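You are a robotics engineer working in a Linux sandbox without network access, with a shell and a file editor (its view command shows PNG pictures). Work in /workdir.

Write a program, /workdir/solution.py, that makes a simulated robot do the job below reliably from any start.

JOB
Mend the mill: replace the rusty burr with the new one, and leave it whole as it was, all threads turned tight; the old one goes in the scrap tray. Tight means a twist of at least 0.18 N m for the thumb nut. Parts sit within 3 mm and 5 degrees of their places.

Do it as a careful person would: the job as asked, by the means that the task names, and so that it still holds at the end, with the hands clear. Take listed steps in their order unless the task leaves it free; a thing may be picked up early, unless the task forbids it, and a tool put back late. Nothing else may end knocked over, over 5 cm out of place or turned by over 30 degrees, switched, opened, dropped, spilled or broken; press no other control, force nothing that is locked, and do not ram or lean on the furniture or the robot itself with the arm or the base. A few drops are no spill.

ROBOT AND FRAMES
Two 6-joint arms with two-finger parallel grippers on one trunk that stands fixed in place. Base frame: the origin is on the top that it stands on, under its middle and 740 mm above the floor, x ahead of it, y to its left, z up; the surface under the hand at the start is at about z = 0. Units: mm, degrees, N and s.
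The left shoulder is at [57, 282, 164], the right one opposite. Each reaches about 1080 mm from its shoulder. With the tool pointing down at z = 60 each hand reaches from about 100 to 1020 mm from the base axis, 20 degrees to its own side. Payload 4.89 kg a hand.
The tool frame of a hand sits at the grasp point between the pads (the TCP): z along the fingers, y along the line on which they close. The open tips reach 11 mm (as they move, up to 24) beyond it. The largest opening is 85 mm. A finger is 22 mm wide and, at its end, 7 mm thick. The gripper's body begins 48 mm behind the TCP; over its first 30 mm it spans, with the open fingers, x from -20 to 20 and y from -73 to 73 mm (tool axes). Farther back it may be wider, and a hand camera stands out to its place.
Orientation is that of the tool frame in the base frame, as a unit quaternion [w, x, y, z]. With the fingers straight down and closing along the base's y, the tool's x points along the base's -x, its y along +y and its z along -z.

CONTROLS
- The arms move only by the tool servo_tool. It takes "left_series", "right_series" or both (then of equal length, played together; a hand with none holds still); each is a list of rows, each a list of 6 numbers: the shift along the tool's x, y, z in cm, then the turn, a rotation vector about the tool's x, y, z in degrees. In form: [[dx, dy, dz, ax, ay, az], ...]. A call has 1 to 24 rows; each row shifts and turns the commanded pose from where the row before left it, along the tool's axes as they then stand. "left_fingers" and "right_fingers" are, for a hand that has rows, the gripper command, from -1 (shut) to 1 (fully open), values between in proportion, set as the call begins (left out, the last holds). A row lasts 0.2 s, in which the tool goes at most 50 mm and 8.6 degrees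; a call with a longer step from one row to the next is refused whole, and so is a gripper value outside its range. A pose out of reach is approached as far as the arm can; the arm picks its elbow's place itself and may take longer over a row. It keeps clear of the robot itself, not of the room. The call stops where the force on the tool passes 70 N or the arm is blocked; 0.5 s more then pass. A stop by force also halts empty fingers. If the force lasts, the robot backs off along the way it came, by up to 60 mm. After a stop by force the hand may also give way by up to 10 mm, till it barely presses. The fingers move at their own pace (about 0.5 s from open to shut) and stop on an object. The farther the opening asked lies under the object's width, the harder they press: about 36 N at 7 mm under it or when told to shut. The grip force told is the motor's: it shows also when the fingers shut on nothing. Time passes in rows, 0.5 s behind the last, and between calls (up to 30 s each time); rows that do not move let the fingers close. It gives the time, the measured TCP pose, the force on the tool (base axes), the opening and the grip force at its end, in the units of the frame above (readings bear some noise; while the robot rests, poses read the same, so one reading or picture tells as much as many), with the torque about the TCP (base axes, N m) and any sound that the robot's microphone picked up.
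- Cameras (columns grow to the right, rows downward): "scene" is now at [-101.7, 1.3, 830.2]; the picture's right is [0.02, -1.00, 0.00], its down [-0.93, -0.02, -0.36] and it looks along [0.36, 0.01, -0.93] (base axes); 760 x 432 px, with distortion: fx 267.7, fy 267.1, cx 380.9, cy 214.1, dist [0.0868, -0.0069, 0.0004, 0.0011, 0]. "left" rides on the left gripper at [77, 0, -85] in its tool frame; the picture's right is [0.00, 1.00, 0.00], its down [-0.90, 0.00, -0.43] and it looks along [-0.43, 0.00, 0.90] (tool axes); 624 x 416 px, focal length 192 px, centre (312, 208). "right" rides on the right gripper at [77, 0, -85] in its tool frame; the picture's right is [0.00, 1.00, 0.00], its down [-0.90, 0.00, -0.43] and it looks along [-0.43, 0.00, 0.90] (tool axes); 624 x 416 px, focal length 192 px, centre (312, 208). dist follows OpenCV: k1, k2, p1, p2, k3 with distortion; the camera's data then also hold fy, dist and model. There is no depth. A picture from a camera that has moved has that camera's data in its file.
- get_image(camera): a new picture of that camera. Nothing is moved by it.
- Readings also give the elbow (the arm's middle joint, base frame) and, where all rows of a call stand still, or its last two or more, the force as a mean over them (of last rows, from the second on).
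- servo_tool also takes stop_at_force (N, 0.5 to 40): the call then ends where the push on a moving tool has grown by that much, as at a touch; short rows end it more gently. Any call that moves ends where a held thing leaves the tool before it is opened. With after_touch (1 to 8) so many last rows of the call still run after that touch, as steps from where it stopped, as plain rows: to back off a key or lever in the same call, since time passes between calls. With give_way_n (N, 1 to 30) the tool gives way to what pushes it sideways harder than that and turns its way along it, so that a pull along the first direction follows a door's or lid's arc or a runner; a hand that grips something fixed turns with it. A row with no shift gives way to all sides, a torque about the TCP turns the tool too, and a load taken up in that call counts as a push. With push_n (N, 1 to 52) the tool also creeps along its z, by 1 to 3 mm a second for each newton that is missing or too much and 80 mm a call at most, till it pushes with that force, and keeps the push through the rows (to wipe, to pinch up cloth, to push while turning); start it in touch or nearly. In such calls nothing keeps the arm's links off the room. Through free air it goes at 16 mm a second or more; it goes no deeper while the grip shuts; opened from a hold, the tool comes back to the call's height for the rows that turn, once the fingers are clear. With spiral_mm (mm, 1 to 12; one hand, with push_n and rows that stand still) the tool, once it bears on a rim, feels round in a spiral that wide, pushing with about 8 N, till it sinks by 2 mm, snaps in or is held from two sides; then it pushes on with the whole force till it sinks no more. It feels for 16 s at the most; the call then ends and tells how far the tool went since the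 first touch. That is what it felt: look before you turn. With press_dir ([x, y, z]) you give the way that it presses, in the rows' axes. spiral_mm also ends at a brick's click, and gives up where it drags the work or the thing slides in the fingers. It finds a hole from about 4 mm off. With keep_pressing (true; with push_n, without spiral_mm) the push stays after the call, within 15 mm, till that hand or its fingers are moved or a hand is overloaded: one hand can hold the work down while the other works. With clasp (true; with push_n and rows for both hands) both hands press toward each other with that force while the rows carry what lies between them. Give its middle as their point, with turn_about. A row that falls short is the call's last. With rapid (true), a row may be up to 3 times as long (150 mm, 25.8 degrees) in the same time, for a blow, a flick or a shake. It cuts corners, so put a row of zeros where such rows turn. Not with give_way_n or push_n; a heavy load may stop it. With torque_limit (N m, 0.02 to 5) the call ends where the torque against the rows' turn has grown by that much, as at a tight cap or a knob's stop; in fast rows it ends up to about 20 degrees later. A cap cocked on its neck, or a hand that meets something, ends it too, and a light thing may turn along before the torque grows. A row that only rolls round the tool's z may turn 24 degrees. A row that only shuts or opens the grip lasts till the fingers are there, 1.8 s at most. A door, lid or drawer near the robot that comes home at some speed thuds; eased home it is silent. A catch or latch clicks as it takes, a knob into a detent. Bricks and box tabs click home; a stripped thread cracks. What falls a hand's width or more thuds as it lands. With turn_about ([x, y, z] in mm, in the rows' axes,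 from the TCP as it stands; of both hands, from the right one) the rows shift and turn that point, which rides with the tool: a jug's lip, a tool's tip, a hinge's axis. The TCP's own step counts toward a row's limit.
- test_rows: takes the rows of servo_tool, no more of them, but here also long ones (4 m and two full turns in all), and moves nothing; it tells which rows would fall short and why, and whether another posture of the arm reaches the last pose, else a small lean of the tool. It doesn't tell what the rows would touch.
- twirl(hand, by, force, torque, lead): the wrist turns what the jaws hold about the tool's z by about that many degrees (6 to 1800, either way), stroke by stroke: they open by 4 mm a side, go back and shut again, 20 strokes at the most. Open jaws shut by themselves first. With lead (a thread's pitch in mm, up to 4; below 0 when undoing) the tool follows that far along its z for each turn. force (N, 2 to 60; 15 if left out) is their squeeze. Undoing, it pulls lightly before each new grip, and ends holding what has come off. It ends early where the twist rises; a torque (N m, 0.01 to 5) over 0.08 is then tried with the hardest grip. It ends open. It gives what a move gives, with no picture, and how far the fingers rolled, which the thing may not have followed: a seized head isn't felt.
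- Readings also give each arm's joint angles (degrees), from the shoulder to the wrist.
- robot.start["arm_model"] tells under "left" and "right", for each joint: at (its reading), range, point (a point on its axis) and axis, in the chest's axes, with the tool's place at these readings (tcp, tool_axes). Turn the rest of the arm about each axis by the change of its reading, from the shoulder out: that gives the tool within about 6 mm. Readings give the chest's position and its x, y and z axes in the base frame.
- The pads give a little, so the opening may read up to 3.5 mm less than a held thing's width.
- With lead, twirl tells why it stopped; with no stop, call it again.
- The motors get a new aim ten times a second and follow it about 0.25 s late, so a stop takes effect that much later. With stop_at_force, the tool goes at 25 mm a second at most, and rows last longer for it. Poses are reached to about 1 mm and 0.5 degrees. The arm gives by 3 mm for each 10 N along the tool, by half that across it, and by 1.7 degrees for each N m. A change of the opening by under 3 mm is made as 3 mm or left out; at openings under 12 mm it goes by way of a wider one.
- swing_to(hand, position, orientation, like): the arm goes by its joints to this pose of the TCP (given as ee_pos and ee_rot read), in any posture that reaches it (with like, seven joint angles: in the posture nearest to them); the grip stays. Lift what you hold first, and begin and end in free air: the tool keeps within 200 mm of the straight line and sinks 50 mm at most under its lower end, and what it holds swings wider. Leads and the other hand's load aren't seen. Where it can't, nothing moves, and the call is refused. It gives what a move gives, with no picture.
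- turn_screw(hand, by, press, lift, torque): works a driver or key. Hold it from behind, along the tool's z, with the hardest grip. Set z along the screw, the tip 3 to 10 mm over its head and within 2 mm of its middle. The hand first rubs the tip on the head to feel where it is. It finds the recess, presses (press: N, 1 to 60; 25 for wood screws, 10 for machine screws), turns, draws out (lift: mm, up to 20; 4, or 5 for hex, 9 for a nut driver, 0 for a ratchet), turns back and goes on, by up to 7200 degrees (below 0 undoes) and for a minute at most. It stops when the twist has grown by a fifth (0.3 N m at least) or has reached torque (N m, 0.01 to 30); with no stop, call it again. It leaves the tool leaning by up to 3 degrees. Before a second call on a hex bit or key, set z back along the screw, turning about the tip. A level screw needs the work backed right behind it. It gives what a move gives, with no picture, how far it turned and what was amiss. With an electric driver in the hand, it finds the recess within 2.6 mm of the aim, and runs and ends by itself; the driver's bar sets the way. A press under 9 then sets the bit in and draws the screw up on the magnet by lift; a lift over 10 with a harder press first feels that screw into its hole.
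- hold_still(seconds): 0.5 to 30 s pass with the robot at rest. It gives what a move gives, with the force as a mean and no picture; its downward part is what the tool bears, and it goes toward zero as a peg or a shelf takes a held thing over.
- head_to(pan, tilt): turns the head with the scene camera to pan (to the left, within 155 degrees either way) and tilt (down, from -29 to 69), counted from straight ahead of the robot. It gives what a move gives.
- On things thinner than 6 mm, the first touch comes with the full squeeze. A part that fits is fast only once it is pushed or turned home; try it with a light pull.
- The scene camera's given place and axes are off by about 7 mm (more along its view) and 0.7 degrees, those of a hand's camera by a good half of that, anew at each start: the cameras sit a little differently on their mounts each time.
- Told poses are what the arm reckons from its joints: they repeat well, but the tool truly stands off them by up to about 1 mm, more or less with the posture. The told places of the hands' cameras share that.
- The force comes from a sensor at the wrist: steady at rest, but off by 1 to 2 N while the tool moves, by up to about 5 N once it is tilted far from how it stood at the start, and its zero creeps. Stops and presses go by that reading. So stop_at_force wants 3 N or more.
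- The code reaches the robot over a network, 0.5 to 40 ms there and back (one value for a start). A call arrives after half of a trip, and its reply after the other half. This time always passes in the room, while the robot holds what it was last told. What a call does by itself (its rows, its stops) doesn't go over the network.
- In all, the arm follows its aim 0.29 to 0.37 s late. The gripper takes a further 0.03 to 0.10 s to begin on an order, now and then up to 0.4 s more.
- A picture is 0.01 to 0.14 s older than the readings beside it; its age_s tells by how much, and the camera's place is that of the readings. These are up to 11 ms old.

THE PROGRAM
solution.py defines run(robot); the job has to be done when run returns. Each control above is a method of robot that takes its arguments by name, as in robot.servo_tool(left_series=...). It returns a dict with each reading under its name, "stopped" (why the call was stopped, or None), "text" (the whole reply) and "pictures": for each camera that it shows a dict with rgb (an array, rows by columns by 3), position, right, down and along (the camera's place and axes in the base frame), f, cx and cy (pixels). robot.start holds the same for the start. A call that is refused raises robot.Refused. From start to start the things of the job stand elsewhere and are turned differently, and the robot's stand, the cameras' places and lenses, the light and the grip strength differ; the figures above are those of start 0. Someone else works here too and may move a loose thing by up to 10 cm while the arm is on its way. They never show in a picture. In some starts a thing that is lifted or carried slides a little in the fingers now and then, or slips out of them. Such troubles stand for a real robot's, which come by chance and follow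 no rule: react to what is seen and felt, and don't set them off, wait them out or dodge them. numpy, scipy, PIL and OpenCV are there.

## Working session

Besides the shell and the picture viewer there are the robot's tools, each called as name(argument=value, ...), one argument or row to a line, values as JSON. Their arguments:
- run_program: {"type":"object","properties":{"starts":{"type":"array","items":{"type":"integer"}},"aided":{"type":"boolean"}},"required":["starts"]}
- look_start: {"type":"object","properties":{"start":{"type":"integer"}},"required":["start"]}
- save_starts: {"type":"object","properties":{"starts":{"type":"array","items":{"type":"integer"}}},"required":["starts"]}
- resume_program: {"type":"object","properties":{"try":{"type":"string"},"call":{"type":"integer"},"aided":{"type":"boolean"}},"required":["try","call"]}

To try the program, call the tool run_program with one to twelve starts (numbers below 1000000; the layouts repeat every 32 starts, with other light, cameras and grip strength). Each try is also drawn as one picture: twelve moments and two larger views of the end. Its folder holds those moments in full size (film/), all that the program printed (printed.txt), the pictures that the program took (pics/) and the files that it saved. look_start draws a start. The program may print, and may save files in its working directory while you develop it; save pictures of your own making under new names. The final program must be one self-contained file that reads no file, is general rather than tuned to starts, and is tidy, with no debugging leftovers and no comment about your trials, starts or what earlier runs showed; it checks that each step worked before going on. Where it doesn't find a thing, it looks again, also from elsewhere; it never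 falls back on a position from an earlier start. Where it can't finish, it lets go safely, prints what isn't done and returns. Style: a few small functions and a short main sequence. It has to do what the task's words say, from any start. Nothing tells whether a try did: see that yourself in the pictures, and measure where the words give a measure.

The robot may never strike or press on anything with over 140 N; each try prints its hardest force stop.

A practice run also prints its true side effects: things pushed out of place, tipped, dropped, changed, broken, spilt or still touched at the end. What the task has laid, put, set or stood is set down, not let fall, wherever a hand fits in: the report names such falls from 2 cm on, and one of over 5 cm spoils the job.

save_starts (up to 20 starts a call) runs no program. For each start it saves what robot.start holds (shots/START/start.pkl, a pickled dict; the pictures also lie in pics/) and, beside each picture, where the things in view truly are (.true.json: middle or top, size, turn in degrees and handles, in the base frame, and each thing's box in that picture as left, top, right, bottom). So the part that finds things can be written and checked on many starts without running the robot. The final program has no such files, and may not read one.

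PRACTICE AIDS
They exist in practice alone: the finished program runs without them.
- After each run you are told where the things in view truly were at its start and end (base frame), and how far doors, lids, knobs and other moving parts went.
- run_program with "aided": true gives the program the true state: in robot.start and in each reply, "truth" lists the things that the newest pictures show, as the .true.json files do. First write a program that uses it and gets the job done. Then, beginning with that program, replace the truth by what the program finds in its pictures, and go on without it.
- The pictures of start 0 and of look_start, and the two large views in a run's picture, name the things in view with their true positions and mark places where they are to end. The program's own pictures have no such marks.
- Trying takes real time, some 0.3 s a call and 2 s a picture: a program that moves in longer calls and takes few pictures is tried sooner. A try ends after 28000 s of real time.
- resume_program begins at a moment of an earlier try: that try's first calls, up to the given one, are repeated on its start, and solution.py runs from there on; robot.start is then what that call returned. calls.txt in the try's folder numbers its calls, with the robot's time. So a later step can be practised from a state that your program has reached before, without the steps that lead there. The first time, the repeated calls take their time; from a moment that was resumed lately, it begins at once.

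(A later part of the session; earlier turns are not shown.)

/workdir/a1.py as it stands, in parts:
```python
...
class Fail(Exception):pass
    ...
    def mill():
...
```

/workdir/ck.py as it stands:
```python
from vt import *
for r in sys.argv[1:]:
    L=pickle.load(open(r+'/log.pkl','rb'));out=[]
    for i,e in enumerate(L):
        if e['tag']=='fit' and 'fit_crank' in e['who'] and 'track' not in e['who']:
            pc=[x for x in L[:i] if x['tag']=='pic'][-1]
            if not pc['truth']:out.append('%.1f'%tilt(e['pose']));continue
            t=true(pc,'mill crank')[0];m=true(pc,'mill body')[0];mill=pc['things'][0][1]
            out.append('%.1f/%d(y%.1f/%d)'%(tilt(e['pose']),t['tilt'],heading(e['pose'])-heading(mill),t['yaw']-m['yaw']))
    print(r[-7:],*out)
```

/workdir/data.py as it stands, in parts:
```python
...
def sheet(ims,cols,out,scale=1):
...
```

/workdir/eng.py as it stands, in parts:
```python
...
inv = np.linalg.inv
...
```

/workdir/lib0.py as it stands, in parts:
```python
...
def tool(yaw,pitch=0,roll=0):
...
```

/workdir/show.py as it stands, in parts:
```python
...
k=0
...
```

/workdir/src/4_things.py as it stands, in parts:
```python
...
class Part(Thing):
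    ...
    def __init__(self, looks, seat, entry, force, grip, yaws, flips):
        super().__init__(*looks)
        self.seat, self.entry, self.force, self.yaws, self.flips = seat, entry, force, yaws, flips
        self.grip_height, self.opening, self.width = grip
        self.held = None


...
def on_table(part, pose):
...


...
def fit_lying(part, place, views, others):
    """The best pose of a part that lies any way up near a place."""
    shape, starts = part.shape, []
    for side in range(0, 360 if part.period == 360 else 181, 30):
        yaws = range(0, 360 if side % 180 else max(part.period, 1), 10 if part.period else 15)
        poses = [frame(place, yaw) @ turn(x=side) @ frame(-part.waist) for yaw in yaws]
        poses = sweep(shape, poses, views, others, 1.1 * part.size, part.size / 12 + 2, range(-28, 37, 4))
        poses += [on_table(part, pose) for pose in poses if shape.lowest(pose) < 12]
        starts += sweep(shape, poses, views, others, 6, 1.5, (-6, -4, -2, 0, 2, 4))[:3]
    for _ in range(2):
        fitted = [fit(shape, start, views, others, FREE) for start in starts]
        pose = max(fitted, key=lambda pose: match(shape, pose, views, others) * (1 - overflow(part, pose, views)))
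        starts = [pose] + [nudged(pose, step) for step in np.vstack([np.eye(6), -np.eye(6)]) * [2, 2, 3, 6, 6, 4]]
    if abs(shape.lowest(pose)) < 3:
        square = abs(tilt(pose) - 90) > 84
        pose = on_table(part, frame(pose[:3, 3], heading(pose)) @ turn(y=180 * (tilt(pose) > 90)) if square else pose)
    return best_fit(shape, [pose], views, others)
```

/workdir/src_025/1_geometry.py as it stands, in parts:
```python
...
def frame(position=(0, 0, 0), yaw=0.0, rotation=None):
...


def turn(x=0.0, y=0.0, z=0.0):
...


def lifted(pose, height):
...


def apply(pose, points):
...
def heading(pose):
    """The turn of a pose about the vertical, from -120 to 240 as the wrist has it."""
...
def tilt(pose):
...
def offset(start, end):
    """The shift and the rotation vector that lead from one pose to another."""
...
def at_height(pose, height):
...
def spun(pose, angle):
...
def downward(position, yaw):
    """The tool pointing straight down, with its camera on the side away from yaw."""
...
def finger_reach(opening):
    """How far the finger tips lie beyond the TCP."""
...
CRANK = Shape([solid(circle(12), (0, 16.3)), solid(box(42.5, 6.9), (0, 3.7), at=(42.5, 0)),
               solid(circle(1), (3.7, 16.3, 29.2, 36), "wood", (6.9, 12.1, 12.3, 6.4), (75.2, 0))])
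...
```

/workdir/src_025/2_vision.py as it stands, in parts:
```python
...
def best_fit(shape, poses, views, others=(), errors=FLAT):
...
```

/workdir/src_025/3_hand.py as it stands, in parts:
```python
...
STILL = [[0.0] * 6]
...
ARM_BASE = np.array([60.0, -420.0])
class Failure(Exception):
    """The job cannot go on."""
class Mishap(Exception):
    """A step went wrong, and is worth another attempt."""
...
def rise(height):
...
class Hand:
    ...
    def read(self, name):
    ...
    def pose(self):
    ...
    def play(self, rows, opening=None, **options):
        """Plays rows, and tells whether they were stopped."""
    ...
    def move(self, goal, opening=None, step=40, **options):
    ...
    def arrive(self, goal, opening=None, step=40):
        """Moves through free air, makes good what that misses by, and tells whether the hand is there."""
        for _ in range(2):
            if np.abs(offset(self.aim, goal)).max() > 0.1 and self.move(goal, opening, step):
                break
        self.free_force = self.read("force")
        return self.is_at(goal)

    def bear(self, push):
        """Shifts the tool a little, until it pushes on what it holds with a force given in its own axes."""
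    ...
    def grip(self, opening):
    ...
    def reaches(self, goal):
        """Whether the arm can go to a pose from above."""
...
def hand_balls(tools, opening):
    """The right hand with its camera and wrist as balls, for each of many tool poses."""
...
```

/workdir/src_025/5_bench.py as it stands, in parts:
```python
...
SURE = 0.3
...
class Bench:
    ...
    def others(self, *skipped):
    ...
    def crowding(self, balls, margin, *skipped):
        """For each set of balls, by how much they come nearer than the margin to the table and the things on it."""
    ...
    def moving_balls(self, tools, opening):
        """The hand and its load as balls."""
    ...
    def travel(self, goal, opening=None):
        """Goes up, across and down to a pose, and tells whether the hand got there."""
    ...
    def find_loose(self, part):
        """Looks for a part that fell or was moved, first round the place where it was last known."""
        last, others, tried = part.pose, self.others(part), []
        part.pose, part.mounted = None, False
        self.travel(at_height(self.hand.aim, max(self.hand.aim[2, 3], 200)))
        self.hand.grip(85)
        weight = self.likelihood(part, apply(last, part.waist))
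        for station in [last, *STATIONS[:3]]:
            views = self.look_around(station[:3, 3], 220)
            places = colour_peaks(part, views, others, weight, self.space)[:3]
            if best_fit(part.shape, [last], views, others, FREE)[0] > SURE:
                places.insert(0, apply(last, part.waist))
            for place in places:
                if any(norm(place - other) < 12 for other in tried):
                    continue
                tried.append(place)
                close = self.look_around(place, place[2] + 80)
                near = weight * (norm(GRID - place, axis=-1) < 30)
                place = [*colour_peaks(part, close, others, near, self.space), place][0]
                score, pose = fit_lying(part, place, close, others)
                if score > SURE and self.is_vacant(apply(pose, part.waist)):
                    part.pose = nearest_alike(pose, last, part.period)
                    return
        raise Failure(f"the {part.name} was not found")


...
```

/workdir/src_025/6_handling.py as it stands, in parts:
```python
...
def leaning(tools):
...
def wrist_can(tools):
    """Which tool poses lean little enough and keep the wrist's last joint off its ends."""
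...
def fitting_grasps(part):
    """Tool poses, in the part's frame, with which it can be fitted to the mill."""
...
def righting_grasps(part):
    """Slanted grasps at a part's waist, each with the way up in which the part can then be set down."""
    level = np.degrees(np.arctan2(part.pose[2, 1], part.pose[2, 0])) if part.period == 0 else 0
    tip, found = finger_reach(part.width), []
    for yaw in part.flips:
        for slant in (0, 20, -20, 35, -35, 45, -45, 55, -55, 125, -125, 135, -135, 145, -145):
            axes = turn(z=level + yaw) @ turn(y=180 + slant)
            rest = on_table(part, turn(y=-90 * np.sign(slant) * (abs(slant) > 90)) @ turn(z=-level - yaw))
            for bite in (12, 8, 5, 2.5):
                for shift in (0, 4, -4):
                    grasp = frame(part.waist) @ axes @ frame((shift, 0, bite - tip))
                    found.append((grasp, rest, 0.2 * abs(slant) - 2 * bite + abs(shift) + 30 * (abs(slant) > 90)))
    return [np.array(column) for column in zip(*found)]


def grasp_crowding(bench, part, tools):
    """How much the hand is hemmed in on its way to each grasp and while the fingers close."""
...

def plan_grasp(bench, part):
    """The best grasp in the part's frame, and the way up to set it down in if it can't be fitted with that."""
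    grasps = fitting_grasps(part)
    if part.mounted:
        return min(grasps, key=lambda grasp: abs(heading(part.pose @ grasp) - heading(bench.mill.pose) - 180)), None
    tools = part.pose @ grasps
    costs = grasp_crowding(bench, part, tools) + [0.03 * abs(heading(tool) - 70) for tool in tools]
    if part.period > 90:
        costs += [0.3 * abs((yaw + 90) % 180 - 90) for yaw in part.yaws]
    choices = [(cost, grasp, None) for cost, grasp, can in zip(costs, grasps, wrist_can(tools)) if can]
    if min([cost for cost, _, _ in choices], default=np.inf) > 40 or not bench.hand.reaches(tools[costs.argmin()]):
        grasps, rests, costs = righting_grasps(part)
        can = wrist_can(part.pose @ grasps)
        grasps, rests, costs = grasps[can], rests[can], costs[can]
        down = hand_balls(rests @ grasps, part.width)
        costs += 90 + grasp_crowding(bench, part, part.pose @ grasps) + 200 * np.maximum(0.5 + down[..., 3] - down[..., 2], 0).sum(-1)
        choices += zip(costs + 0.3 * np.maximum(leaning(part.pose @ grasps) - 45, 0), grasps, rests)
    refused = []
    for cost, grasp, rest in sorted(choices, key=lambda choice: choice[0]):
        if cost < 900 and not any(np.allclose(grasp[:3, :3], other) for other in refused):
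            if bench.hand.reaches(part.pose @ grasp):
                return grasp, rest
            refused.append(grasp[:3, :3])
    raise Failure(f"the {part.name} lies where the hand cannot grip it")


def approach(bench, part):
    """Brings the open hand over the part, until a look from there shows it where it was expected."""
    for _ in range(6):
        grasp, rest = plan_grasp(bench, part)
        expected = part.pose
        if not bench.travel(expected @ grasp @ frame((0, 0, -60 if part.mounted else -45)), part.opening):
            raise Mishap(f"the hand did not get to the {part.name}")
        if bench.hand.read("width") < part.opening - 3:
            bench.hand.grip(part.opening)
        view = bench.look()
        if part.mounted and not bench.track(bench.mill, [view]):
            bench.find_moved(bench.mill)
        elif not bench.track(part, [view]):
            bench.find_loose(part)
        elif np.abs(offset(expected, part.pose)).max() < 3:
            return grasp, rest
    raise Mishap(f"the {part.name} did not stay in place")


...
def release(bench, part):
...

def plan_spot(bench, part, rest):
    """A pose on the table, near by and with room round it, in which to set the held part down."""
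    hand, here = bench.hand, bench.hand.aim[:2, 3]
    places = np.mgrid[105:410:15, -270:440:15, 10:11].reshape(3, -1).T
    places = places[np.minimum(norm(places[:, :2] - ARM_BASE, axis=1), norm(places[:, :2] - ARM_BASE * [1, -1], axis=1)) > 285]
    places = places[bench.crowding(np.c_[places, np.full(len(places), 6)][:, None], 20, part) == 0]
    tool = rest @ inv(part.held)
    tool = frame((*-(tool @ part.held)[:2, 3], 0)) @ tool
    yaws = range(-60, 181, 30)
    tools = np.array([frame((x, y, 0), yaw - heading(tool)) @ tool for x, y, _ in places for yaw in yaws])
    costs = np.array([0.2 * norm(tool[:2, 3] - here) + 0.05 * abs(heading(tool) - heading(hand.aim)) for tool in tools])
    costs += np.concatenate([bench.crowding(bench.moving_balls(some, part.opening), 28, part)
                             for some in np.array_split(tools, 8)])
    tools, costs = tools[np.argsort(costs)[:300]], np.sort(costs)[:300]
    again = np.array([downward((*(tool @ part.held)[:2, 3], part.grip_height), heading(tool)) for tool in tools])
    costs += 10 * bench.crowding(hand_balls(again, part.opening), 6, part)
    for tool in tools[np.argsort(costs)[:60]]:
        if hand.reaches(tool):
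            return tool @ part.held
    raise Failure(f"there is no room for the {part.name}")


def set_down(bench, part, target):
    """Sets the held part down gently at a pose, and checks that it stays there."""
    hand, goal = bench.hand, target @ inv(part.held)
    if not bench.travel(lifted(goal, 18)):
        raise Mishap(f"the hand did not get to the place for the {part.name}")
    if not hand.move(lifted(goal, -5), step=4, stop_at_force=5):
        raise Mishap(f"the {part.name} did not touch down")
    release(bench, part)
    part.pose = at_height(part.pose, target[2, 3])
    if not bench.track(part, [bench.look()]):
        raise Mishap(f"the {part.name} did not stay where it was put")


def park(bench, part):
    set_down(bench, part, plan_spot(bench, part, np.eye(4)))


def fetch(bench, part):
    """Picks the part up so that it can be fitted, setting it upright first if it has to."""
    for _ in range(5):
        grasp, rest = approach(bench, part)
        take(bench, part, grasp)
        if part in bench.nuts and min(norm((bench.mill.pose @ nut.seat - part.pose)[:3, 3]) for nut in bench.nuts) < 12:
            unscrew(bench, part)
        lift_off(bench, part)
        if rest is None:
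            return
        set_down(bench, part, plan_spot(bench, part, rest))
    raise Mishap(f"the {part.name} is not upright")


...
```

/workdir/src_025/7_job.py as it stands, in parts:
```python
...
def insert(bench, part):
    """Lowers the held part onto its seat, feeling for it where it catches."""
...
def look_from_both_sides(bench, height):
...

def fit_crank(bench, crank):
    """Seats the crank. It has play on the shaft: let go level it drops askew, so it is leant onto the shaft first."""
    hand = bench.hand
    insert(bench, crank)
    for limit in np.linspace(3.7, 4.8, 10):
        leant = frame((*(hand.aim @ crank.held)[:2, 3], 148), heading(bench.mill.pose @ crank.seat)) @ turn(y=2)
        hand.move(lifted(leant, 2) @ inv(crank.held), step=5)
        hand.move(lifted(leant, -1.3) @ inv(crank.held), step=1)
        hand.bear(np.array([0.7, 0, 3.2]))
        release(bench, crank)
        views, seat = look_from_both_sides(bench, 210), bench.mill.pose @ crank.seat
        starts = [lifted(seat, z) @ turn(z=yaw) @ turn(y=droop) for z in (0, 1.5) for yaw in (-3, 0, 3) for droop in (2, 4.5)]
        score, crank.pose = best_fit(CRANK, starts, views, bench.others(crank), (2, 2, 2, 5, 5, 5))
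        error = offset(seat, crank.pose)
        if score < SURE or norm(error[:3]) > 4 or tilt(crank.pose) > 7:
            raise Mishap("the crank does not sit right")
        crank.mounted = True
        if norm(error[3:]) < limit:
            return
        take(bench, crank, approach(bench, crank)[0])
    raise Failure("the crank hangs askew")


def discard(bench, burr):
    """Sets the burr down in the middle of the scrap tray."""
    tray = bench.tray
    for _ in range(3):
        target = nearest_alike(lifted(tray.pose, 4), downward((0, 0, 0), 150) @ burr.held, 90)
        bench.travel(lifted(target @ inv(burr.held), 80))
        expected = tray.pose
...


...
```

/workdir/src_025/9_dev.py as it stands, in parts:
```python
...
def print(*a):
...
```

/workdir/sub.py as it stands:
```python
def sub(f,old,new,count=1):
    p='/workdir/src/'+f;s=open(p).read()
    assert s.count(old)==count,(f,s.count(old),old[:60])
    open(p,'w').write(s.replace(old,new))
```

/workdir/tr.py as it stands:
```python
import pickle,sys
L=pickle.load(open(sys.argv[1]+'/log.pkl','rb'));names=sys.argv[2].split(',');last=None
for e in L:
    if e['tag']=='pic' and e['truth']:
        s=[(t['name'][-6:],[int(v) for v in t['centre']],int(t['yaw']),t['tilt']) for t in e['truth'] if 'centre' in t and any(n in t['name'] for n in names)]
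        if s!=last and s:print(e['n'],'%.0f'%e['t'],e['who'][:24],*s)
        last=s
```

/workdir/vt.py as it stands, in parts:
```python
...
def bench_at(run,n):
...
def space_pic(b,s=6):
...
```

View /workdir/pics/sp.png

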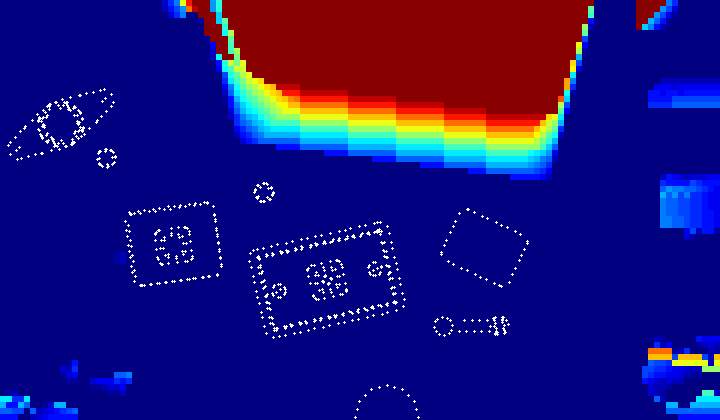

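```bash
cd /workdir && python3 show.py runs/025_start10 265 400 "say test move" | cut -c1-230 | awk '/test/{c++; if(c>6)next} {print}' | head -50; cat > t7.py <<'E'
from vt import *
b,L,P=bench_at('runs/025_start10',170)
part=b.hopper;print(part.pose[:3,3],heading(part.pose))
g=fitting_grasps(part);tools=part.pose@g
print([round(heading(t)) for t in tools],wrist_can(tools),grasp_crowding(b,part,tools))
E
python3 t7.py
```

```text
128 266.2 release [344.7 375.1  73.7] y180 l0 F [-1.1 -0.7 -0.8] M0.00 w42.5
130 268.6 arrive [344.6 375.  198.3] y180 l0 F [-1.  -0.9 -1. ] M-0.01 w42.5
131 271.5 arrive [182.6  79.1 198.5] y102 l0 F [-1.  -0.2 -1.2] M0.02 w78.5
133 273.4 take [182.8  80.6 176.7] y103 l0 F [-0.8 -0.6 -0.3] M0.02 w78.5
134 275.9 take [182.7  80.7 138.5] y103 l0 F [-0.9 -0.7 -0.5] M0.01 w78.5
135 277.3 grip<take [182.6  80.6 138.7] y103 l0 F [-1.  -0.8 -0.1] M0.01 w59.9
137 281.8 lift_off [182.1  80.2 208.3] y103 l0 F [-1.  -0.5 -3.3] M-0.01 w59.9
138 test right hand would fall short: row 4, 5 (row 4: joint 3 at its end (1 is at the shoulder); short by 49.0 mm and 1.0 degrees; no clear posture reaches the last pose from her
139 test right hand would fall short: row 4, 5 (row 4: joint 3 at its end (1 is at the shoulder); short by 48.0 mm and 9.0 degrees; another posture of the arm reaches the last pos
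140 test right hand would fall short: row 5, 6 (row 5: joint 3 at its end (1 is at the shoulder); short by 50.0 mm and 13.0 degrees; no clear posture reaches the last pose from he
141 test right hand would fall short: row 4, 5 (row 4: joint 3 at its end (1 is at the shoulder); short by 49.0 mm and 2.0 degrees; no clear posture reaches the last pose from her
142 test right hand would fall short: row 4, 5 (row 4: joint 3 at its end (1 is at the shoulder); short by 48.0 mm and 5.0 degrees; no clear posture reaches the last pose from her
143 test right hand would fall short: row 5, 6 (row 5: joint 3 at its end (1 is at the shoulder); short by 45.0 mm and 12.0 degrees; another posture of the arm reaches the last po
160 284.7 arrive [182.1  80.1 217.9] y103 l0 F [-0.9 -0.7 -2.8] M0.00 w59.9
161 287.0 arrive [360.9 284.7 218.1] y60 l0 F [-1.1 -1.  -2.5] M0.01 w59.9
162 289.3 arrive [360.7 284.4  55.7] y60 l0 F [-1.1 -0.9 -2.1] M0.02 w59.9
163 291.4 set_down [360.6 284.4  38.4] y60 l0 F [-1.  -0.7 -2.3] M0.01 w59.9 stopped in row 7 : the force on the tool changed by as much as was asked
164 292.7 grip<release [360.6 284.4  38.4] y60 l0 F [-1.  -0.7 -0.6] M0.01 w78.5
165 294.3 release [360.4 284.2  83.2] y60 l0 F [-1.  -0.6 -1.1] M0.01 w78.5
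167 296.6 arrive [360.5 284.2 175.2] y60 l0 F [-0.8 -0.8 -0.7] M-0.01 w78.5
168 299.0 arrive [182.4  79.7 174.8] y103 l0 F [-0.5 -0.4 -1. ] M0.01 w64.4
170 301.0 take [182.   79.7 153.1] y102 l0 F [-1.1 -0.3 -0.4] M0.02 w64.4
171 303.5 take [182.1  80.  115.3] y102 l0 F [-1.  -0.5 -0.4] M0.02 w64.4
172 305.5 grip<take [182.5  80.  115.3] y102 l0 F [-0.8 -0.6 -0.5] M0.03 w46.1
174 310.8 lift_off [182.   79.3 206.1] y102 l0 F [-1.  -0.6 -2.5] M0.00 w46.1
175 311.9 arrive [182.   79.4 216. ] y102 l0 F [-1.1 -0.7 -2.7] M0.02 w46.1
176 315.1 arrive [228.  284.8 216.2] y187 l0 F [-1.2 -0.9 -2.1] M0.00 w46.1
177 316.8 arrive [228.4 285.  119.9] y187 l0 F [-1.  -0.9 -2.1] M0.01 w46.1
179 318.5 arrive [228.4 284.7 120.6] y187 l0 F [-0.9 -0.6 -1.9] M0.00 w46.1
180 320.0 arrive [228.4 285.1  59.2] y187 l0 F [-0.7 -0.5 -2.1] M0.02 w46.1
181 322.0 set_down [228.6 285.3  41.5] y187 l0 F [-0.8 -0.5 -1.8] M0.03 w46.1 stopped in row 7 : the force on the tool changed by as much as was asked
182 323.4 grip<release [228.6 285.3  41.5] y187 l0 F [-0.6 -0.5 -0.2] M0.03 w64.4
183 325.1 release [228.7 285.4  86. ] y187 l0 F [-0.7 -0.7 -1. ] M0.00 w64.4
187 327.4 arrive [228.4 285.6 202.3] y187 l0 F [-0.5 -0.6 -0.5] M0.00 w64.4
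188 331.3 arrive [ 225.4 -129.5  202. ] y66 l0 F [-0.7 -0.2 -0.5] M-0.01 w64.4
189 333.2 arrive [ 225.9 -129.7  102.4] y66 l0 F [-0.5 -0.8 -0.2] M0.02 w64.4
191 334.9 take [ 223.8 -130.8   95.3] y66 l0 F [-0.6 -0.7 -0.6] M0.01 w64.4
192 337.4 take [ 224.  -130.6   57.5] y66 l0 F [-0.9 -0.6 -0.2] M0.02 w64.4
193 338.8 grip<take [ 223.9 -130.6   57.6] y66 l0 F [-1.4 -1.   0.5] M0.02 w46.1
195 340.8 lift_off [ 223.7 -130.    72.4] y66 l0 F [-0.7 -0.4 -2.3] M0.00 w46.1
196 342.6 arrive [ 224.1 -130.9  219.7] y66 l0 F [-0.8 -0.5 -2.4] M0.00 w46.1
197 344.7 arrive [182.4  78.8 220. ] y102 l0 F [-0.5 -0.7 -2.2] M0.02 w46.1
198 345.9 arrive [182.8  78.8 209.8] y102 l0 F [-0.6 -0.6 -1.8] M0.03 w46.1
200 348.0 insert [183.8  79.  210.4] y103 l0 F [-0.7 -0.8 -1.9] M0.02 w46.1
201 352.1 hover [183.1  78.6 133.1] y103 l0 F [-0.8 -0.4 -1.7] M0.02 w46.1
203 354.3 insert [183.8  79.  133.7] y103 l1 F [-0.7 -0.9 -2. ] M0.00 w46.1
204 355.9 insert [183.5  79.5 123.2] y103 l1 F [-0.7 -0.9 -1.9] M0.01 w46.1 stopped in row 5 : the force on the tool changed by as much as was asked
205 357.0 insert<fit_part [183.   79.8 117.6] y103 l1 F [-1.9  0.8 -1.2] M-0.03 w46.1
206 358.4 grip<release [183.2  79.7 117.5] y103 l1 F [-0.9 -0.8 -0.5] M0.02 w64.4
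207 360.1 release [183.2  79.9 162.3] y103 l1 F [-0.7 -0.7 -0.8] M0.01 w64.4
[360.2615907  283.68073134  -0.00150704] 239.7651326679744
[60, 240, 85, 35, 215, -95] [ True False  True  True  True  True] [263.60163497 263.60163497 263.60163497 263.60163497 263.60163497 263.60163497]
```

```bash
cd /workdir && python3 show.py runs/025_start16 155 200 | cut -c1-330; cat > t7.py <<'E'
from vt import *
b,L,P=bench_at('runs/025_start16',94)
part=[n for n in b.nuts if n.pose is None][0];part.pose=[e for e in L if e['tag']=='fit'][-1]['pose']
print(part.pose.round(2))
for t in b.things:print(t.name,None if t.pose is None else (t.pose[:3,3].round(0),round(heading(t.pose))))
grasps, rests, costs = righting_grasps(part)
can = wrist_can(part.pose @ grasps);grasps, rests, costs = grasps[can], rests[can], costs[can]
tools=part.pose@grasps;c=grasp_crowding(b,part,tools)
for i in np.argsort(c+costs)[:6]:
    B=hand_balls(tools[i:i+1],part.opening)[0]
    print(round(c[i]),round(costs[i]),tools[i][:3,2].round(2),round(heading(tools[i])),[(k,B[k].round().tolist(),b.crowding(B[k][None,None],2,part).round(1).item()) for k in range(len(B)) if b.crowding(B[k][None,None],2,part)>0])
sheet([space_pic(b)],1,'pics/sp.png')
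E
python3 t7.py
```

```text
71 155.7 unscrew<fetch [150.2  86.1 138.7] y205 l0 F [-1.2 -3.3  2.5] M0.00 w25.2
72 157.2 unscrew<fetch [150.1  86.6 141.3] y205 l0 F [-0.2 -2.4 -2. ] M0.01 w25.2
73 158.8 lift_off [149.   86.7 157. ] y205 l0 F [-0.6  0.1 -0.4] M-0.02 w25.2
75 161.0 arrive [135.8 -14.8 156.7] y180 l0 F [-0.2  0.4 -0.1] M0.00 w0.0 heard: thud stopped in row 5 : the held thing left the tool
75 say Trying again: the thumb nut slipped out of the fingers.
76 162.7 back_off [135.9 -14.7 201.4] y180 l0 F [-0.8  0.1 -0.4] M0.00 w0.0
77 164.4 grip<find_loose [135.9 -14.7 201.3] y180 l0 F [-0.7  0.2 -0.4] M-0.01 w84.8
78 165.8 arrive [135.7 -14.9 220.3] y180 l0 F [ 0.3 -0.3 -0.5] M0.01 w84.8
79 166.9 arrive [135.8 -14.9 220.2] y180 l0 F [-0.1 -0.3 -0.5] M0.00 w84.8
80   pic 12
81 170.9 arrive [135.6 -15.  220.1] y65 l0 F [-0.6 -0.2  0.3] M0.00 w84.8
82 172.0 arrive [135.6 -15.  220.1] y65 l0 F [-0.5 -0.2  0.1] M0.01 w84.8
83   pic 13
84 176.6 arrive [136.  -14.8 219.8] y-50 l0 F [-0.2  0.4  0.2] M-0.01 w84.8
85   pic 14
85    fit find_loose<bring<run thumb nut 0.03 [135.6 -14.7 130. ] y0.3 t0 d [-0.3  0.   0.6  0. ]
86 179.7 arrive [124.5  96.3 219.2] y-50 l0 F [-0.9  0.5 -0.5] M0.01 w84.8
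87 181.0 arrive [124.6  96.  171.4] y-50 l0 F [0.  0.1 0.3] M0.01 w84.8
88   pic 15
89 185.3 arrive [124.6  95.9 171.4] y65 l0 F [-0.4  0.3  0.3] M0.01 w84.8
90 186.6 arrive [124.7  96.  131.6] y65 l0 F [-0.8  0.   0.2] M0.00 w84.8
91   pic 16
92 188.6 arrive [124.7  96.2 172.7] y65 l0 F [-0.7  0.4 -1.1] M0.01 w84.8
93 192.3 arrive [124.7  96.3 172.4] y180 l0 F [-0.6  0.  -0.4] M-0.01 w84.8
94   pic 17
94    fit fit_lying<find_loose<bri thumb nut 0.52 [42.8 89.9 12.5] y-53.3 t91 d [-10.8  -3.8  12.5  83.3]
94    fit fit_lying<find_loose<bri thumb nut 0.54 [42.6 89.8 12.7] y-1.3 t92 d [-0.2 -0.1  0.2  0.4]
94    fit fit_lying<find_loose<bri thumb nut 0.54 [42.6 89.7 12.8] y-1.1 t92 d [-0.  -0.1 -0.   0.2]
94 say Stopped: the thumb nut lies where the hand cannot grip it. Not done: taking off a thumb nut, taking off a thumb nut, taking off the hopper, putting the rusty burr in the 
95 199.2 grip<back_off [124.7  96.3 172.5] y180 l0 F [-0.5 -0.2 -0.6] M-0.01 w84.8
[[-0.35  0.    0.94 42.6 ]
 [ 0.93  0.1   0.35 89.71]
 [-0.1   0.99 -0.04 12.81]
 [ 0.    0.    0.    1.  ]]
mill (array([170., 150.,  -0.]), -108)
shaft (array([170., 150.,  -0.]), -109)
scrap tray (array([231., 367.,  -0.]), 104)
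block (array([ 227., -121.,   -0.]), 106)
crank (array([285., 105.,   0.]), -60)
hopper (array([170., 150., 100.]), -108)
thumb nut (array([43., 90., 13.]), -1)
thumb nut (array([191., 213., 104.]), -108)
rusty burr (array([170., 150.,  78.]), -108)
new burr (array([ 228., -122.,   20.]), 106)
2254 54 [ 0.75  0.28 -0.6 ] 201 [(10, [31.0, 45.0, 42.0, 15.0], 3.6), (11, [4.0, 41.0, 63.0, 20.0], 22.1), (25, [-47.0, 56.0, 95.0, 40.0], 9.7), (32, [-64.0, -65.0, 145.0, 52.0], 3.0), (33, [-2.0, -56.0, 145.0, 52.0], 40.0)]
2270 49 [ 0.75  0.28 -0.6 ] 201 [(10, [33.0, 46.0, 41.0, 15.0], 1.8), (11, [6.0, 42.0, 61.0, 20.0], 20.9), (25, [-45.0, 57.0, 93.0, 40.0], 10.5), (32, [-63.0, -65.0, 143.0, 52.0], 4.4), (33, [-0.0, -56.0, 143.0, 52.0], 40.6)]
2273 58 [ 0.75  0.28 -0.6 ] 201 [(10, [34.0, 46.0, 45.0, 15.0], 1.4), (11, [6.0, 42.0, 66.0, 20.0], 20.7), (25, [-45.0, 57.0, 98.0, 40.0], 10.7), (32, [-62.0, -65.0, 148.0, 52.0], 4.7), (33, [0.0, -56.0, 148.0, 52.0], 40.7)]
2279 53 [ 0.75  0.28 -0.6 ] 201 [(11, [8.0, 42.0, 65.0, 20.0], 19.5), (25, [-43.0, 58.0, 97.0, 40.0], 11.5), (32, [-61.0, -64.0, 146.0, 52.0], 6.1), (33, [2.0, -55.0, 146.0, 52.0], 40.6)]
2302 47 [ 0.75  0.28 -0.6 ] 201 [(11, [10.0, 43.0, 63.0, 20.0], 18.1), (25, [-41.0, 58.0, 95.0, 40.0], 12.5), (32, [-59.0, -64.0, 144.0, 52.0], 7.8), (33, [3.0, -55.0, 144.0, 52.0], 40.4)]
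2388 10 [-0.42 -0.59 -0.69] 22 [(0, [52.0, 116.0, -1.0, 4.0], 93.6), (22, [84.0, 93.0, 67.0, 15.0], 4.0), (23, [97.0, 118.0, 88.0, 20.0], 11.9), (25, [109.0, 175.0, 108.0, 40.0], 17.8), (26, [127.0, 202.0, 139.0, 42.0], 7.9), (27, [144.0, 226.0, 167.0, 45.0], 4.4)]
```

View /workdir/pics/sp.png

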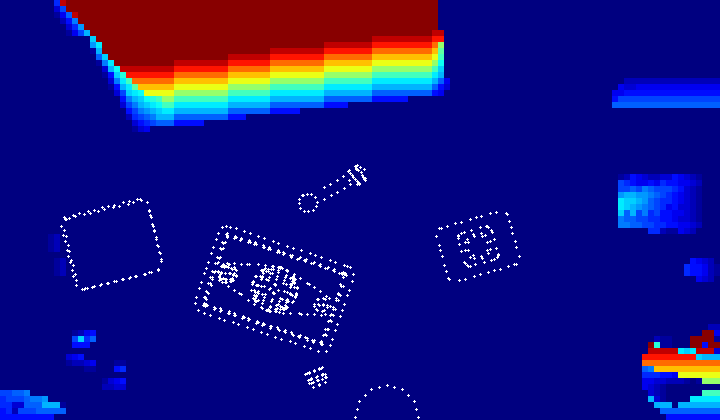

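```bash
cd /workdir && python3 - <<'E'
from sub import sub
sub('6_handling.py','''    """Slanted grasps at a part's waist, each with the way up in which the part can then be set down."""
    level = np.degrees(np.arctan2(part.pose[2, 1], part.pose[2, 0])) if part.period == 0 else 0
    tip, found = finger_reach(part.width), []
    for yaw in part.flips:
        for slant in (0, 20, -20, 35, -35, 45, -45, 55, -55, 125, -125, 135, -135, 145, -145):
            axes = turn(z=level + yaw) @ turn(y=180 + slant)
            rest = on_table(part, turn(y=-90 * np.sign(slant) * (abs(slant) > 90)) @ turn(z=-level - yaw))
            for bite in (12, 8, 5, 2.5):
                for shift in (0, 4, -4):
                    grasp = frame(part.waist) @ axes @ frame((shift, 0, bite - tip))
                    found.append((grasp, rest, 0.2 * abs(slant) - 2 * bite + abs(shift) + 30 * (abs(slant) > 90)))
    return [np.array(column) for column in zip(*found)]
''','''    """Slanted grasps at a part's waist, each with its stopover: how the part is then set down, and the next grasp."""
    level = np.degrees(np.arctan2(part.pose[2, 1], part.pose[2, 0])) if part.period == 0 else 0
    tip, found = finger_reach(part.width), []
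    for yaw in level + np.array(part.flips):
        waist = frame(part.waist, yaw)
        for slant in np.outer((10, 20, 35, 45, 55, 70, 90, 110, 125, 135, 145), (1, -1)).ravel():
            rest, then = turn(z=-yaw), downward((0, 0, part.grip_height), yaw if part.period < 180 else 180)
            if abs(slant) > 60:
                rest, then = turn(y=-90 * np.sign(slant)) @ rest, waist @ turn(y=190 + 45 * np.sign(slant)) @ frame((0, 0, 5 - tip))
            for bite in (12, 8, 5, 2.5):
                for shift in (0, 4, -4):
                    grasp = waist @ turn(y=180 + slant) @ frame((shift, 0, bite - tip))
                    found.append((grasp, (on_table(part, rest), then), 0.2 * abs(slant) - 2 * bite + abs(shift)))
    return [np.array(column) for column in zip(*found)]
''')
sub('6_handling.py','''def plan_grasp(bench, part):
    """The best grasp in the part's frame, and the way up to set it down in if it can't be fitted with that."""''','''def plan_grasp(bench, part, detour):
    """The best grasp in the part's frame, and its stopover if it can't be fitted with that. Each one costs a detour."""''')
sub('6_handling.py','''        grasps, rests, costs = righting_grasps(part)
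        can = wrist_can(part.pose @ grasps)
        grasps, rests, costs = grasps[can], rests[can], costs[can]
        down = hand_balls(rests @ grasps, part.width)
        costs += 90 + grasp_crowding(bench, part, part.pose @ grasps) + 200 * np.maximum(0.5 + down[..., 3] - down[..., 2], 0).sum(-1)
        choices += zip(costs + 0.3 * np.maximum(leaning(part.pose @ grasps) - 45, 0), grasps, rests)
    refused = []
    for cost, grasp, rest in sorted(choices, key=lambda choice: choice[0]):
        if cost < 900 and not any(np.allclose(grasp[:3, :3], other) for other in refused):
            if bench.hand.reaches(part.pose @ grasp):
                return grasp, rest
            refused.append(grasp[:3, :3])
''','''        grasps, stopovers, costs = righting_grasps(part)
        can = wrist_can(part.pose @ grasps)
        grasps, stopovers, tools = grasps[can], stopovers[can], part.pose @ grasps[can]
        down = hand_balls(stopovers[:, 0] @ grasps, part.width)
        costs = costs[can] + grasp_crowding(bench, part, tools) + 200 * np.maximum(0.5 + down[..., 3] - down[..., 2], 0).sum(-1)
        choices += zip(costs + 0.3 * np.maximum(leaning(tools) - 45, 0), grasps, stopovers)
    choices.sort(key=lambda choice: choice[0] + (0 if choice[2] is None else detour * (1 + tilt(choice[2][0]) / 90)))
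    refused = []
    for cost, grasp, stopover in choices:
        if cost < 800 and not any(np.allclose(grasp[:3, :3], other) for other in refused):
            if bench.hand.reaches(part.pose @ grasp):
                return grasp, stopover
            refused.append(grasp[:3, :3])
''')
sub('6_handling.py','''def approach(bench, part):''','''def approach(bench, part, detour=100):''')
sub('6_handling.py','''        grasp, rest = plan_grasp(bench, part)
''','''        grasp, stopover = plan_grasp(bench, part, detour)
''')
sub('6_handling.py','''            return grasp, rest
''','''            return grasp, stopover
''')
s=open('src/6_handling.py').read()
a=s.index('def plan_spot');b=s.index('def set_down')
s=s[:a]+'''def plan_spot(bench, part, rest, then):
    """A pose on the table, near by and with room round it, in which to set the held part down and grasp it again."""
    hand, grasp = bench.hand, inv(part.held)
    places = np.mgrid[105:410:15, -270:440:15, 10:11].reshape(3, -1).T
    own, other = (norm(places[:, :2] - base, axis=1) for base in (ARM_BASE, ARM_BASE * [1, -1]))
    places = places[(own > 285) & (own < 850) & (other > 270)]
    places = places[bench.crowding(np.c_[places, np.full(len(places), 6)][:, None], 20, part) == 0]
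    rest = frame((*-apply(rest, part.shape.middle)[:2], 0)) @ rest
    spots = np.array([frame((x, y, 0), yaw - heading(rest @ grasp)) @ rest for x, y, _ in places for yaw in range(-60, 181, 30)])
    costs = np.array([0.2 * norm(offset(hand.aim, tool)[:2]) + 0.05 * abs(heading(tool) - heading(hand.aim)) for tool in spots @ grasp])
    for some in np.array_split(np.arange(len(spots)), 8):
        costs[some] += bench.crowding(bench.moving_balls(spots[some] @ grasp, part.opening), 28, part)
        costs[some] += 10 * bench.crowding(hand_balls(spots[some] @ then, part.opening), 6, part)
    for spot in spots[np.argsort(costs)[:60]]:
        if hand.reaches(spot @ grasp) and any(hand.reaches(spot @ then @ turn(z=roll)) for roll in (0, 180)):
            return spot
    raise Failure(f"there is no room for the {part.name}")


'''+s[b:]
open('src/6_handling.py','w').write(s)
sub('6_handling.py','plan_spot(bench, part, np.eye(4))','plan_spot(bench, part, np.eye(4), inv(part.held))')
sub('6_handling.py','''    for _ in range(5):
        grasp, rest = approach(bench, part)
''','''    for detour in (150, 250, 400, 800, 800):
        grasp, stopover = approach(bench, part, detour)
''')
sub('6_handling.py','''        if rest is None:
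            return
        set_down(bench, part, plan_spot(bench, part, rest))
''','''        if stopover is None:
            return
        set_down(bench, part, plan_spot(bench, part, *stopover))
''')
E
cat > t7.py <<'E'
from vt import *
def show(b,part,det=150):
    t0=time.time();g,st=plan_grasp(b,part,det);tool=part.pose@g
    print(part.name,'tool',tool[:3,3].round(),tool[:3,2].round(2),round(heading(tool)),'cost',grasp_crowding(b,part,tool[None]).round(),None if st is None else round(tilt(st[0])),'%.1fs'%(time.time()-t0))
    if st is not None:
        part.held=inv(g);b.hand.load=part;b.hand.aim=tool;t0=time.time()
        sp=plan_spot(b,part,*st);print('  spot',sp[:3,3].round(),sp[:3,2].round(2),round(heading(sp@g)),'%.1fs'%(time.time()-t0))
        part.pose=sp;b.hand.load=None;return True
b,L,P=bench_at('runs/025_start16',94)
part=[n for n in b.nuts if n.pose is None][0];part.pose=[e for e in L if e['tag']=='fit'][-1]['pose'];part.mounted=False
for d in (150,250,400):
    if not show(b,part,d):break
b,L,P=bench_at('runs/025_start10',170)
for d in (150,250,400):
    if not show(b,b.hopper,d):break
E
python3 t7.py
```

```text
thumb nut tool [ 56. 100.  31.] [-0.27 -0.36 -0.89] 21 cost [191.] 90 0.8s
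  spot [115.   9.  12.] [ 0.5  -0.87  0.  ] -60 1.0s
thumb nut tool [128. -14.  26.] [-0.35  0.61 -0.71] -60 cost [0.] 0 1.1s
  spot [135.   0.   0.] [0. 0. 1.] 60 1.2s
thumb nut tool [135.   0.  29.] [ 0.  0. -1.] 69 cost [0.] None 0.0s
hopper tool [359. 285.  38.] [ 0.29 -0.17 -0.94] -30 cost [0.] 0 0.1s
  spot [360. 285.   0.] [0. 0. 1.] -30 0.8s
hopper tool [359. 286.  39.] [ 0.15 -0.09 -0.98] -30 cost [0.] 0 0.1s
  spot [360. 285.   0.] [0. 0. 1.] -30 0.8s
hopper tool [360. 285.  38.] [ 0.  0. -1.] 60 cost [247.] None 0.1s
```

```bash
cd /workdir && python3 - <<'E'
from sub import sub
sub('6_handling.py','''def plan_grasp(bench, part, detour):
    """The best grasp in the part's frame, and its stopover if it can't be fitted with that. Each one costs a detour."""''','''def plan_grasp(bench, part):
    """The best grasp in the part's frame, and its stopover if it can't be fitted with that."""''')
sub('6_handling.py','''    choices.sort(key=lambda choice: choice[0] + (0 if choice[2] is None else detour * (1 + tilt(choice[2][0]) / 90)))
    refused = []
''','''    detour, refused = 800 if part.parked else 150, []
    choices.sort(key=lambda choice: choice[0] + (0 if choice[2] is None else detour * (1 + tilt(choice[2][0]) / 90)))
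''')
sub('6_handling.py','''def approach(bench, part, detour=100):''','''def approach(bench, part):''')
sub('6_handling.py','plan_grasp(bench, part, detour)','plan_grasp(bench, part)')
sub('6_handling.py','''    for detour in (150, 250, 400, 800, 800):
        grasp, stopover = approach(bench, part, detour)
''','''    for _ in range(5):
        grasp, stopover = approach(bench, part)
''')
sub('6_handling.py','''    for some in np.array_split(np.arange(len(spots)), 8):''','''    costs[~wrist_can(spots @ then)] = np.inf
    for some in np.array_split(np.arange(len(spots)), 8):''')
sub('6_handling.py','any(hand.reaches(spot @ then @ turn(z=roll)) for roll in (0, 180))','hand.reaches(spot @ then)')
sub('6_handling.py','''    part.pose = at_height(part.pose, target[2, 3])
''','''    part.pose, part.parked = at_height(part.pose, target[2, 3]), True
''')
sub('5_bench.py','''        part.pose, part.mounted = None, False
''','''        part.pose, part.mounted, part.parked = None, False, False
''')
sub('4_things.py','''        self.held = None
''','''        self.held, self.parked = None, False
''')
sub('3_hand.py','''.max() > 0.1 and self.move''','''.max() > tolerance and self.move''')
sub('3_hand.py','''        for _ in range(2):
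            if np.abs(offset(self.aim, goal))''','''        for tolerance in (0.1, 2):
            if np.abs(offset(self.aim, goal))''')
E
grep -n "arrive" src/*.py; python3 show.py runs/025_start12 560 640 | cut -c1-160
```

```text
src/3_hand.py:72:    def arrive(self, goal, opening=None, step=40):
src/5_bench.py:69:            self.hand.arrive(at_height(self.hand.aim, height))
src/5_bench.py:70:            if self.hand.arrive(at_height(goal, height), opening):
src/5_bench.py:71:                return self.hand.arrive(goal, opening, 25)
298 562.8 screw_on<fit_part [256.3 107.7 137.4] y-80 l0 F [-0.1  4.1  0.3] M0.04 w25.2
299 564.0 grip<screw_on [256.5 106.6 138.5] y-80 l0 F [-0.2  0.4  0.2] M0.01 w36.4
300 567.3 screw_on<fit_part [256.4 106.5 138.1] y205 l0 F [-0.7  0.8  0.4] M0.02 w36.4
301 568.5 grip<screw_on [256.  107.6 138.2] y205 l0 F [-1.3  4.2  0.5] M0.02 w25.9
302 572.4 screw_on<fit_part [256.4 107.4 137.2] y-80 l0 F [-1.3  4.   0.4] M0.05 w25.9
303 573.6 grip<screw_on [256.3 106.5 137.4] y-80 l0 F [0.4 0.8 0.2] M0.02 w36.0
304 576.9 screw_on<fit_part [256.1 106.6 136.9] y206 l1 F [0.  0.8 0.7] M0.02 w36.0
305 578.4 grip<screw_on [255.9 107.4 137.2] y206 l0 F [-1.5  4.1 -0.3] M0.04 w25.2
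306 581.8 screw_on<fit_part [256.2 107.5 136.2] y-80 l0 F [-1.1  3.8  0.7] M0.06 w25.2
307 583.5 grip<screw_on [256.2 107.5 136.2] y-80 l0 F [-0.6 -0.1  0.7] M0.04 w36.4
308 586.8 screw_on<fit_part [256.3 106.7 135.6] y205 l1 F [-0.5  0.7  1. ] M0.04 w36.4
309 588.0 grip<screw_on [256.  107.7 135.9] y205 l0 F [-0.7  3.4  1. ] M0.03 w25.9
310 591.1 screw_on<fit_part [256.4 107.3 134.7] y-79 l0 F [-0.2  4.3  0.9] M0.06 w25.9
311 592.4 grip<screw_on [256.6 106.4 135.8] y-80 l0 F [-0.5  0.5  0.6] M0.02 w35.6
312 595.6 screw_on<fit_part [256.2 106.8 134.7] y205 l1 F [-0.5  0.3  0.6] M0.01 w35.6
313 596.9 grip<screw_on [255.8 107.5 135. ] y205 l0 F [-1.   3.2  0.3] M0.02 w25.2
314 599.9 screw_on<fit_part [256.4 107.3 134.2] y-80 l0 F [-0.1  5.4  0.4] M0.05 w25.2
315 601.6 grip<screw_on [256.4 107.3 134.2] y-80 l0 F [-0.2  1.1  0.4] M0.03 w36.4
316 604.9 screw_on<fit_part [256.4 106.6 134.7] y205 l0 F [-0.8  0.2 -0.1] M0.00 w36.4
317 606.1 grip<screw_on [256.  107.6 134.8] y205 l0 F [-1.4  4.3  1. ] M0.00 w25.9
318 610.4 screw_on<fit_part [256.  107.8 134.1] y-80 l0 F [-0.8  3.9  1. ] M0.05 w25.9
319 611.6 grip<screw_on [256.5 106.4 134.1] y-80 l0 F [-0.4  0.8  0.7] M0.03 w36.0
320 614.9 screw_on<fit_part [256.3 106.6 133.8] y205 l0 F [-1.1  0.1  0.3] M0.00 w36.0
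321 616.2 grip<screw_on [255.6 107.7 134.3] y205 l0 F [-2.4  3.1  0.8] M0.00 w25.2
322 619.3 screw_on<fit_part [256.3 107.8 133.5] y23 l0 F [-0.4  1.9 -0.2] M-0.19 w25.2 stopped in row 10 : the torque grew by the amount asked
323 620.6 grip<screw_on [256.3 107.8 133.5] y27 l0 F [-0.3  0.8  0.3] M0.03 w36.4
324 622.8 screw_on<fit_part [256.2 107.8 133.2] y150 l0 F [-0.8  0.9  0.6] M0.03 w36.4
325 624.1 grip<screw_on [256.1 107.6 133.2] y150 l0 F [-1.  -0.1  0.7] M-0.03 w25.6
326 625.1 screw_on<fit_part [256.1 107.7 133. ] y146 l0 F [-0.1  0.2  0.8] M0.16 w25.2
327 626.2 screw_on<fit_part [256.1 107.7 132.7] y143 l0 F [ 0.  -0.4  0.4] M0.28 w25.2
328 628.2 screw_on<fit_part [256.1 107.8 132.6] y138 l0 F [ 0.3  0.6 -0.4] M0.23 w25.2
329 629.2 screw_on<fit_part [256.1 107.8 132.5] y135 l1 F [ 0.2  1.1 -2.5] M0.42 w25.2
330 631.4 grip<release [256.1 107.7 133.5] y134 l0 F [-0.5  0.1  0.3] M0.02 w42.5
331 632.8 release [255.7 107.4 178.4] y134 l0 F [0.  0.2 0.6] M0.03 w42.5
332   pic 41
332    fit track<check_seated<fit_p mill 0.53 [265.6  41.2   0. ] y-81.2 t0 d [-0.4 -0.8  0.   0.3]
332    fit track<check_seated<fit_p thumb nut 0.52 [255.7 107.3 104. ] y13.8 t0 d [0.2 0.9 0.  0.1]
333 634.6 arrive [256.1 107.6 204.9] y134 l0 F [-0.6  0.3  0.3] M0.01 w42.5
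334 638.1 arrive [266.1  41.8 204.8] y29 l0 F [0.  1.3 0.5] M0.02 w64.4
335 639.1 arrive [266.1  41.8 195.3] y29 l0 F [-0.4  0.2  0.5] M0.03 w64.4
336   pic 42
```

```bash
cd /workdir && python3 ck.py runs/025_start* runs/023_start* 2>&1 | cut -c1-200; for r in 5 12 13 14 15 17; do python3 tr.py runs/025_start$r crank,body | head -1; done
```

```text
start10
start12 5.1/5(y1.7/1) 4.0/5(y1.6/1) 5.5/5(y1.3/1) 5.5/5(y1.1/1) 5.2/5(y1.4/1) 5.3/5(y0.5/0) 4.8/5(y-0.1/-1) 5.3/5(y0.3/0) 5.3/5(y0.7/0) 5.1/5(y1.2/0)
start13 2.4/2(y0.9/1)
start14 4.8/5(y0.6/0) 5.0/5(y0.9/0) 4.9/5(y0.4/0) 4.9/5(y0.6/0) 2.7/3(y0.8/0)
start15 2.5/3(y0.6/1)
start16
start17 4.4/5(y0.3/0) 4.7/5(y0.2/0) 4.3/5(y0.6/1) 4.8/5(y0.2/0) 1.9/2(y0.5/1)
start18 3.2/3(y0.1/0)
start19 3.5/3(y0.2/0)
start20 4.8/5(y1.5/2) 4.7/5(y1.7/2) 4.7/5(y1.8/2) 2.3/2(y0.4/1)
_start5 2.8/3(y1.0/1)
_start9 4.7/5(y-1.6/-1) 4.7/5(y-1.2/-1) 4.7/5(y-0.9/0) 4.6/5(y0.0/0) 2.3/2(y-0.2/0)
_start0 3.8/5(y-0.4/0) 2.7/3(y0.3/1)
_start1 4.2/5(y0.5/0) 4.2/5(y0.5/1) 4.5/5(y0.3/1) 2.4/3(y0.0/0)
start10
start11 3.4/5(y-0.3/0) 3.7/5(y0.9/1) 3.5/5(y0.8/1) 3.7/5(y0.3/1) 3.7/5(y0.7/1) 3.9/5(y0.2/1)
_start2 1.6/2(y0.7/0)
_start3 3.4/4(y0.9/2) 3.4/4(y0.0/0) 3.3/4(y0.6/1)
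_start4 1.5/2(y0.0/0)
_start5
_start6 3.2/5(y1.5/1) 3.6/4(y2.5/1) 3.1/5(y1.4/0) 2.9/5(y0.6/0)
_start7 3.6/4(y1.0/1) 2.5/3(y0.0/0)
_start8 3.8/5(y0.9/0) 3.7/5(y0.8/0) 3.8/5(y0.6/0) 4.0/5(y1.5/1) 3.6/5(y1.1/1)
_start9
6 9 look<survey<run ('l body', [189, 51, 58], -114, 0) (' crank', [173, 15, 164], -114, 3)
6 9 look<survey<run ('l body', [268, 43, 58], -81, 0) (' crank', [274, 4, 164], -81, 3)
6 9 look<survey<run ('l body', [170, 39, 58], -73, 0) (' crank', [182, 2, 164], -73, 3)
6 9 look<survey<run ('l body', [258, 77, 58], -84, 0) (' crank', [262, 38, 164], -84, 3)
6 10 look<survey<run ('l body', [274, 66, 58], -94, 0) (' crank', [271, 27, 164], -94, 3)
6 9 look<survey<run ('l body', [223, 47, 58], -79, 0) (' crank', [231, 9, 164], -79, 3)
```

```bash
cd /workdir && python3 - <<'E'
from sub import sub
sub('3_hand.py','''.max() > tolerance and self.move''','''.max() > 0.1 and self.move''')
sub('3_hand.py','''        for tolerance in (0.1, 2):''','''        for _ in range(2):''')
sub('5_bench.py','''            self.hand.arrive(at_height(self.hand.aim, height))
''','''            if height > self.hand.aim[2, 3] + 2:
                self.hand.arrive(at_height(self.hand.aim, height))
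''')
s=open('src/7_job.py').read()
a=s.index('def fit_crank');b=s.index('def discard')
s=s[:a]+'''def level_crank(bench):
    """The crank has play on the shaft and droops when let go. Pressed down at its hub, it comes up again."""
    hand = bench.hand
    hub = frame((*bench.shaft.pose[:2, 3], 164.2), heading(bench.mill.pose @ bench.crank.seat))
    touch = hub @ turn(y=2) @ downward((0, 0, finger_reach(0)), 180)
    if bench.travel(lifted(touch, 14)) and hand.grip(0) < 2:
        hand.move(lifted(touch, -4), step=2, stop_at_force=3)
        hand.bear(np.array([0, 0, 6]))
        hand.play([[0.06, 0, 0, 0, 0, 0]] * 3 + STILL * 3)
        hand.play(rise(0.17) * 20)
        hand.move(lifted(touch, 20), step=10)


def fit_crank(bench, crank):
    hand = bench.hand
    insert(bench, crank)
    hand.move(spun(hand.aim, offset(hand.pose() @ crank.held, bench.mill.pose @ crank.seat)[5]))
    release(bench, crank)
    for limit in (3.8, 3.8, 4, 4.3, 4.6):
        level_crank(bench)
        views, seat = look_from_both_sides(bench, 210), bench.mill.pose @ crank.seat
        starts = [lifted(seat, z) @ turn(z=yaw) @ turn(y=droop) for z in (0, 1.5) for yaw in (-3, 0, 3) for droop in (2, 4.5)]
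        score, crank.pose = best_fit(CRANK, starts, views, bench.others(crank), (2, 2, 2, 5, 5, 5))
        error = offset(seat, crank.pose)
        crank.mounted = score > SURE and norm(error[:3]) < 4 and tilt(crank.pose) < 7
        if not crank.mounted:
            raise Mishap("the crank does not sit right")
        if norm(error[3:]) < limit:
            return
    raise Mishap("the crank hangs askew")


'''+s[b:]
open('src/7_job.py','w').write(s)
E
./build.sh
```

```text
1340 solution.py
```

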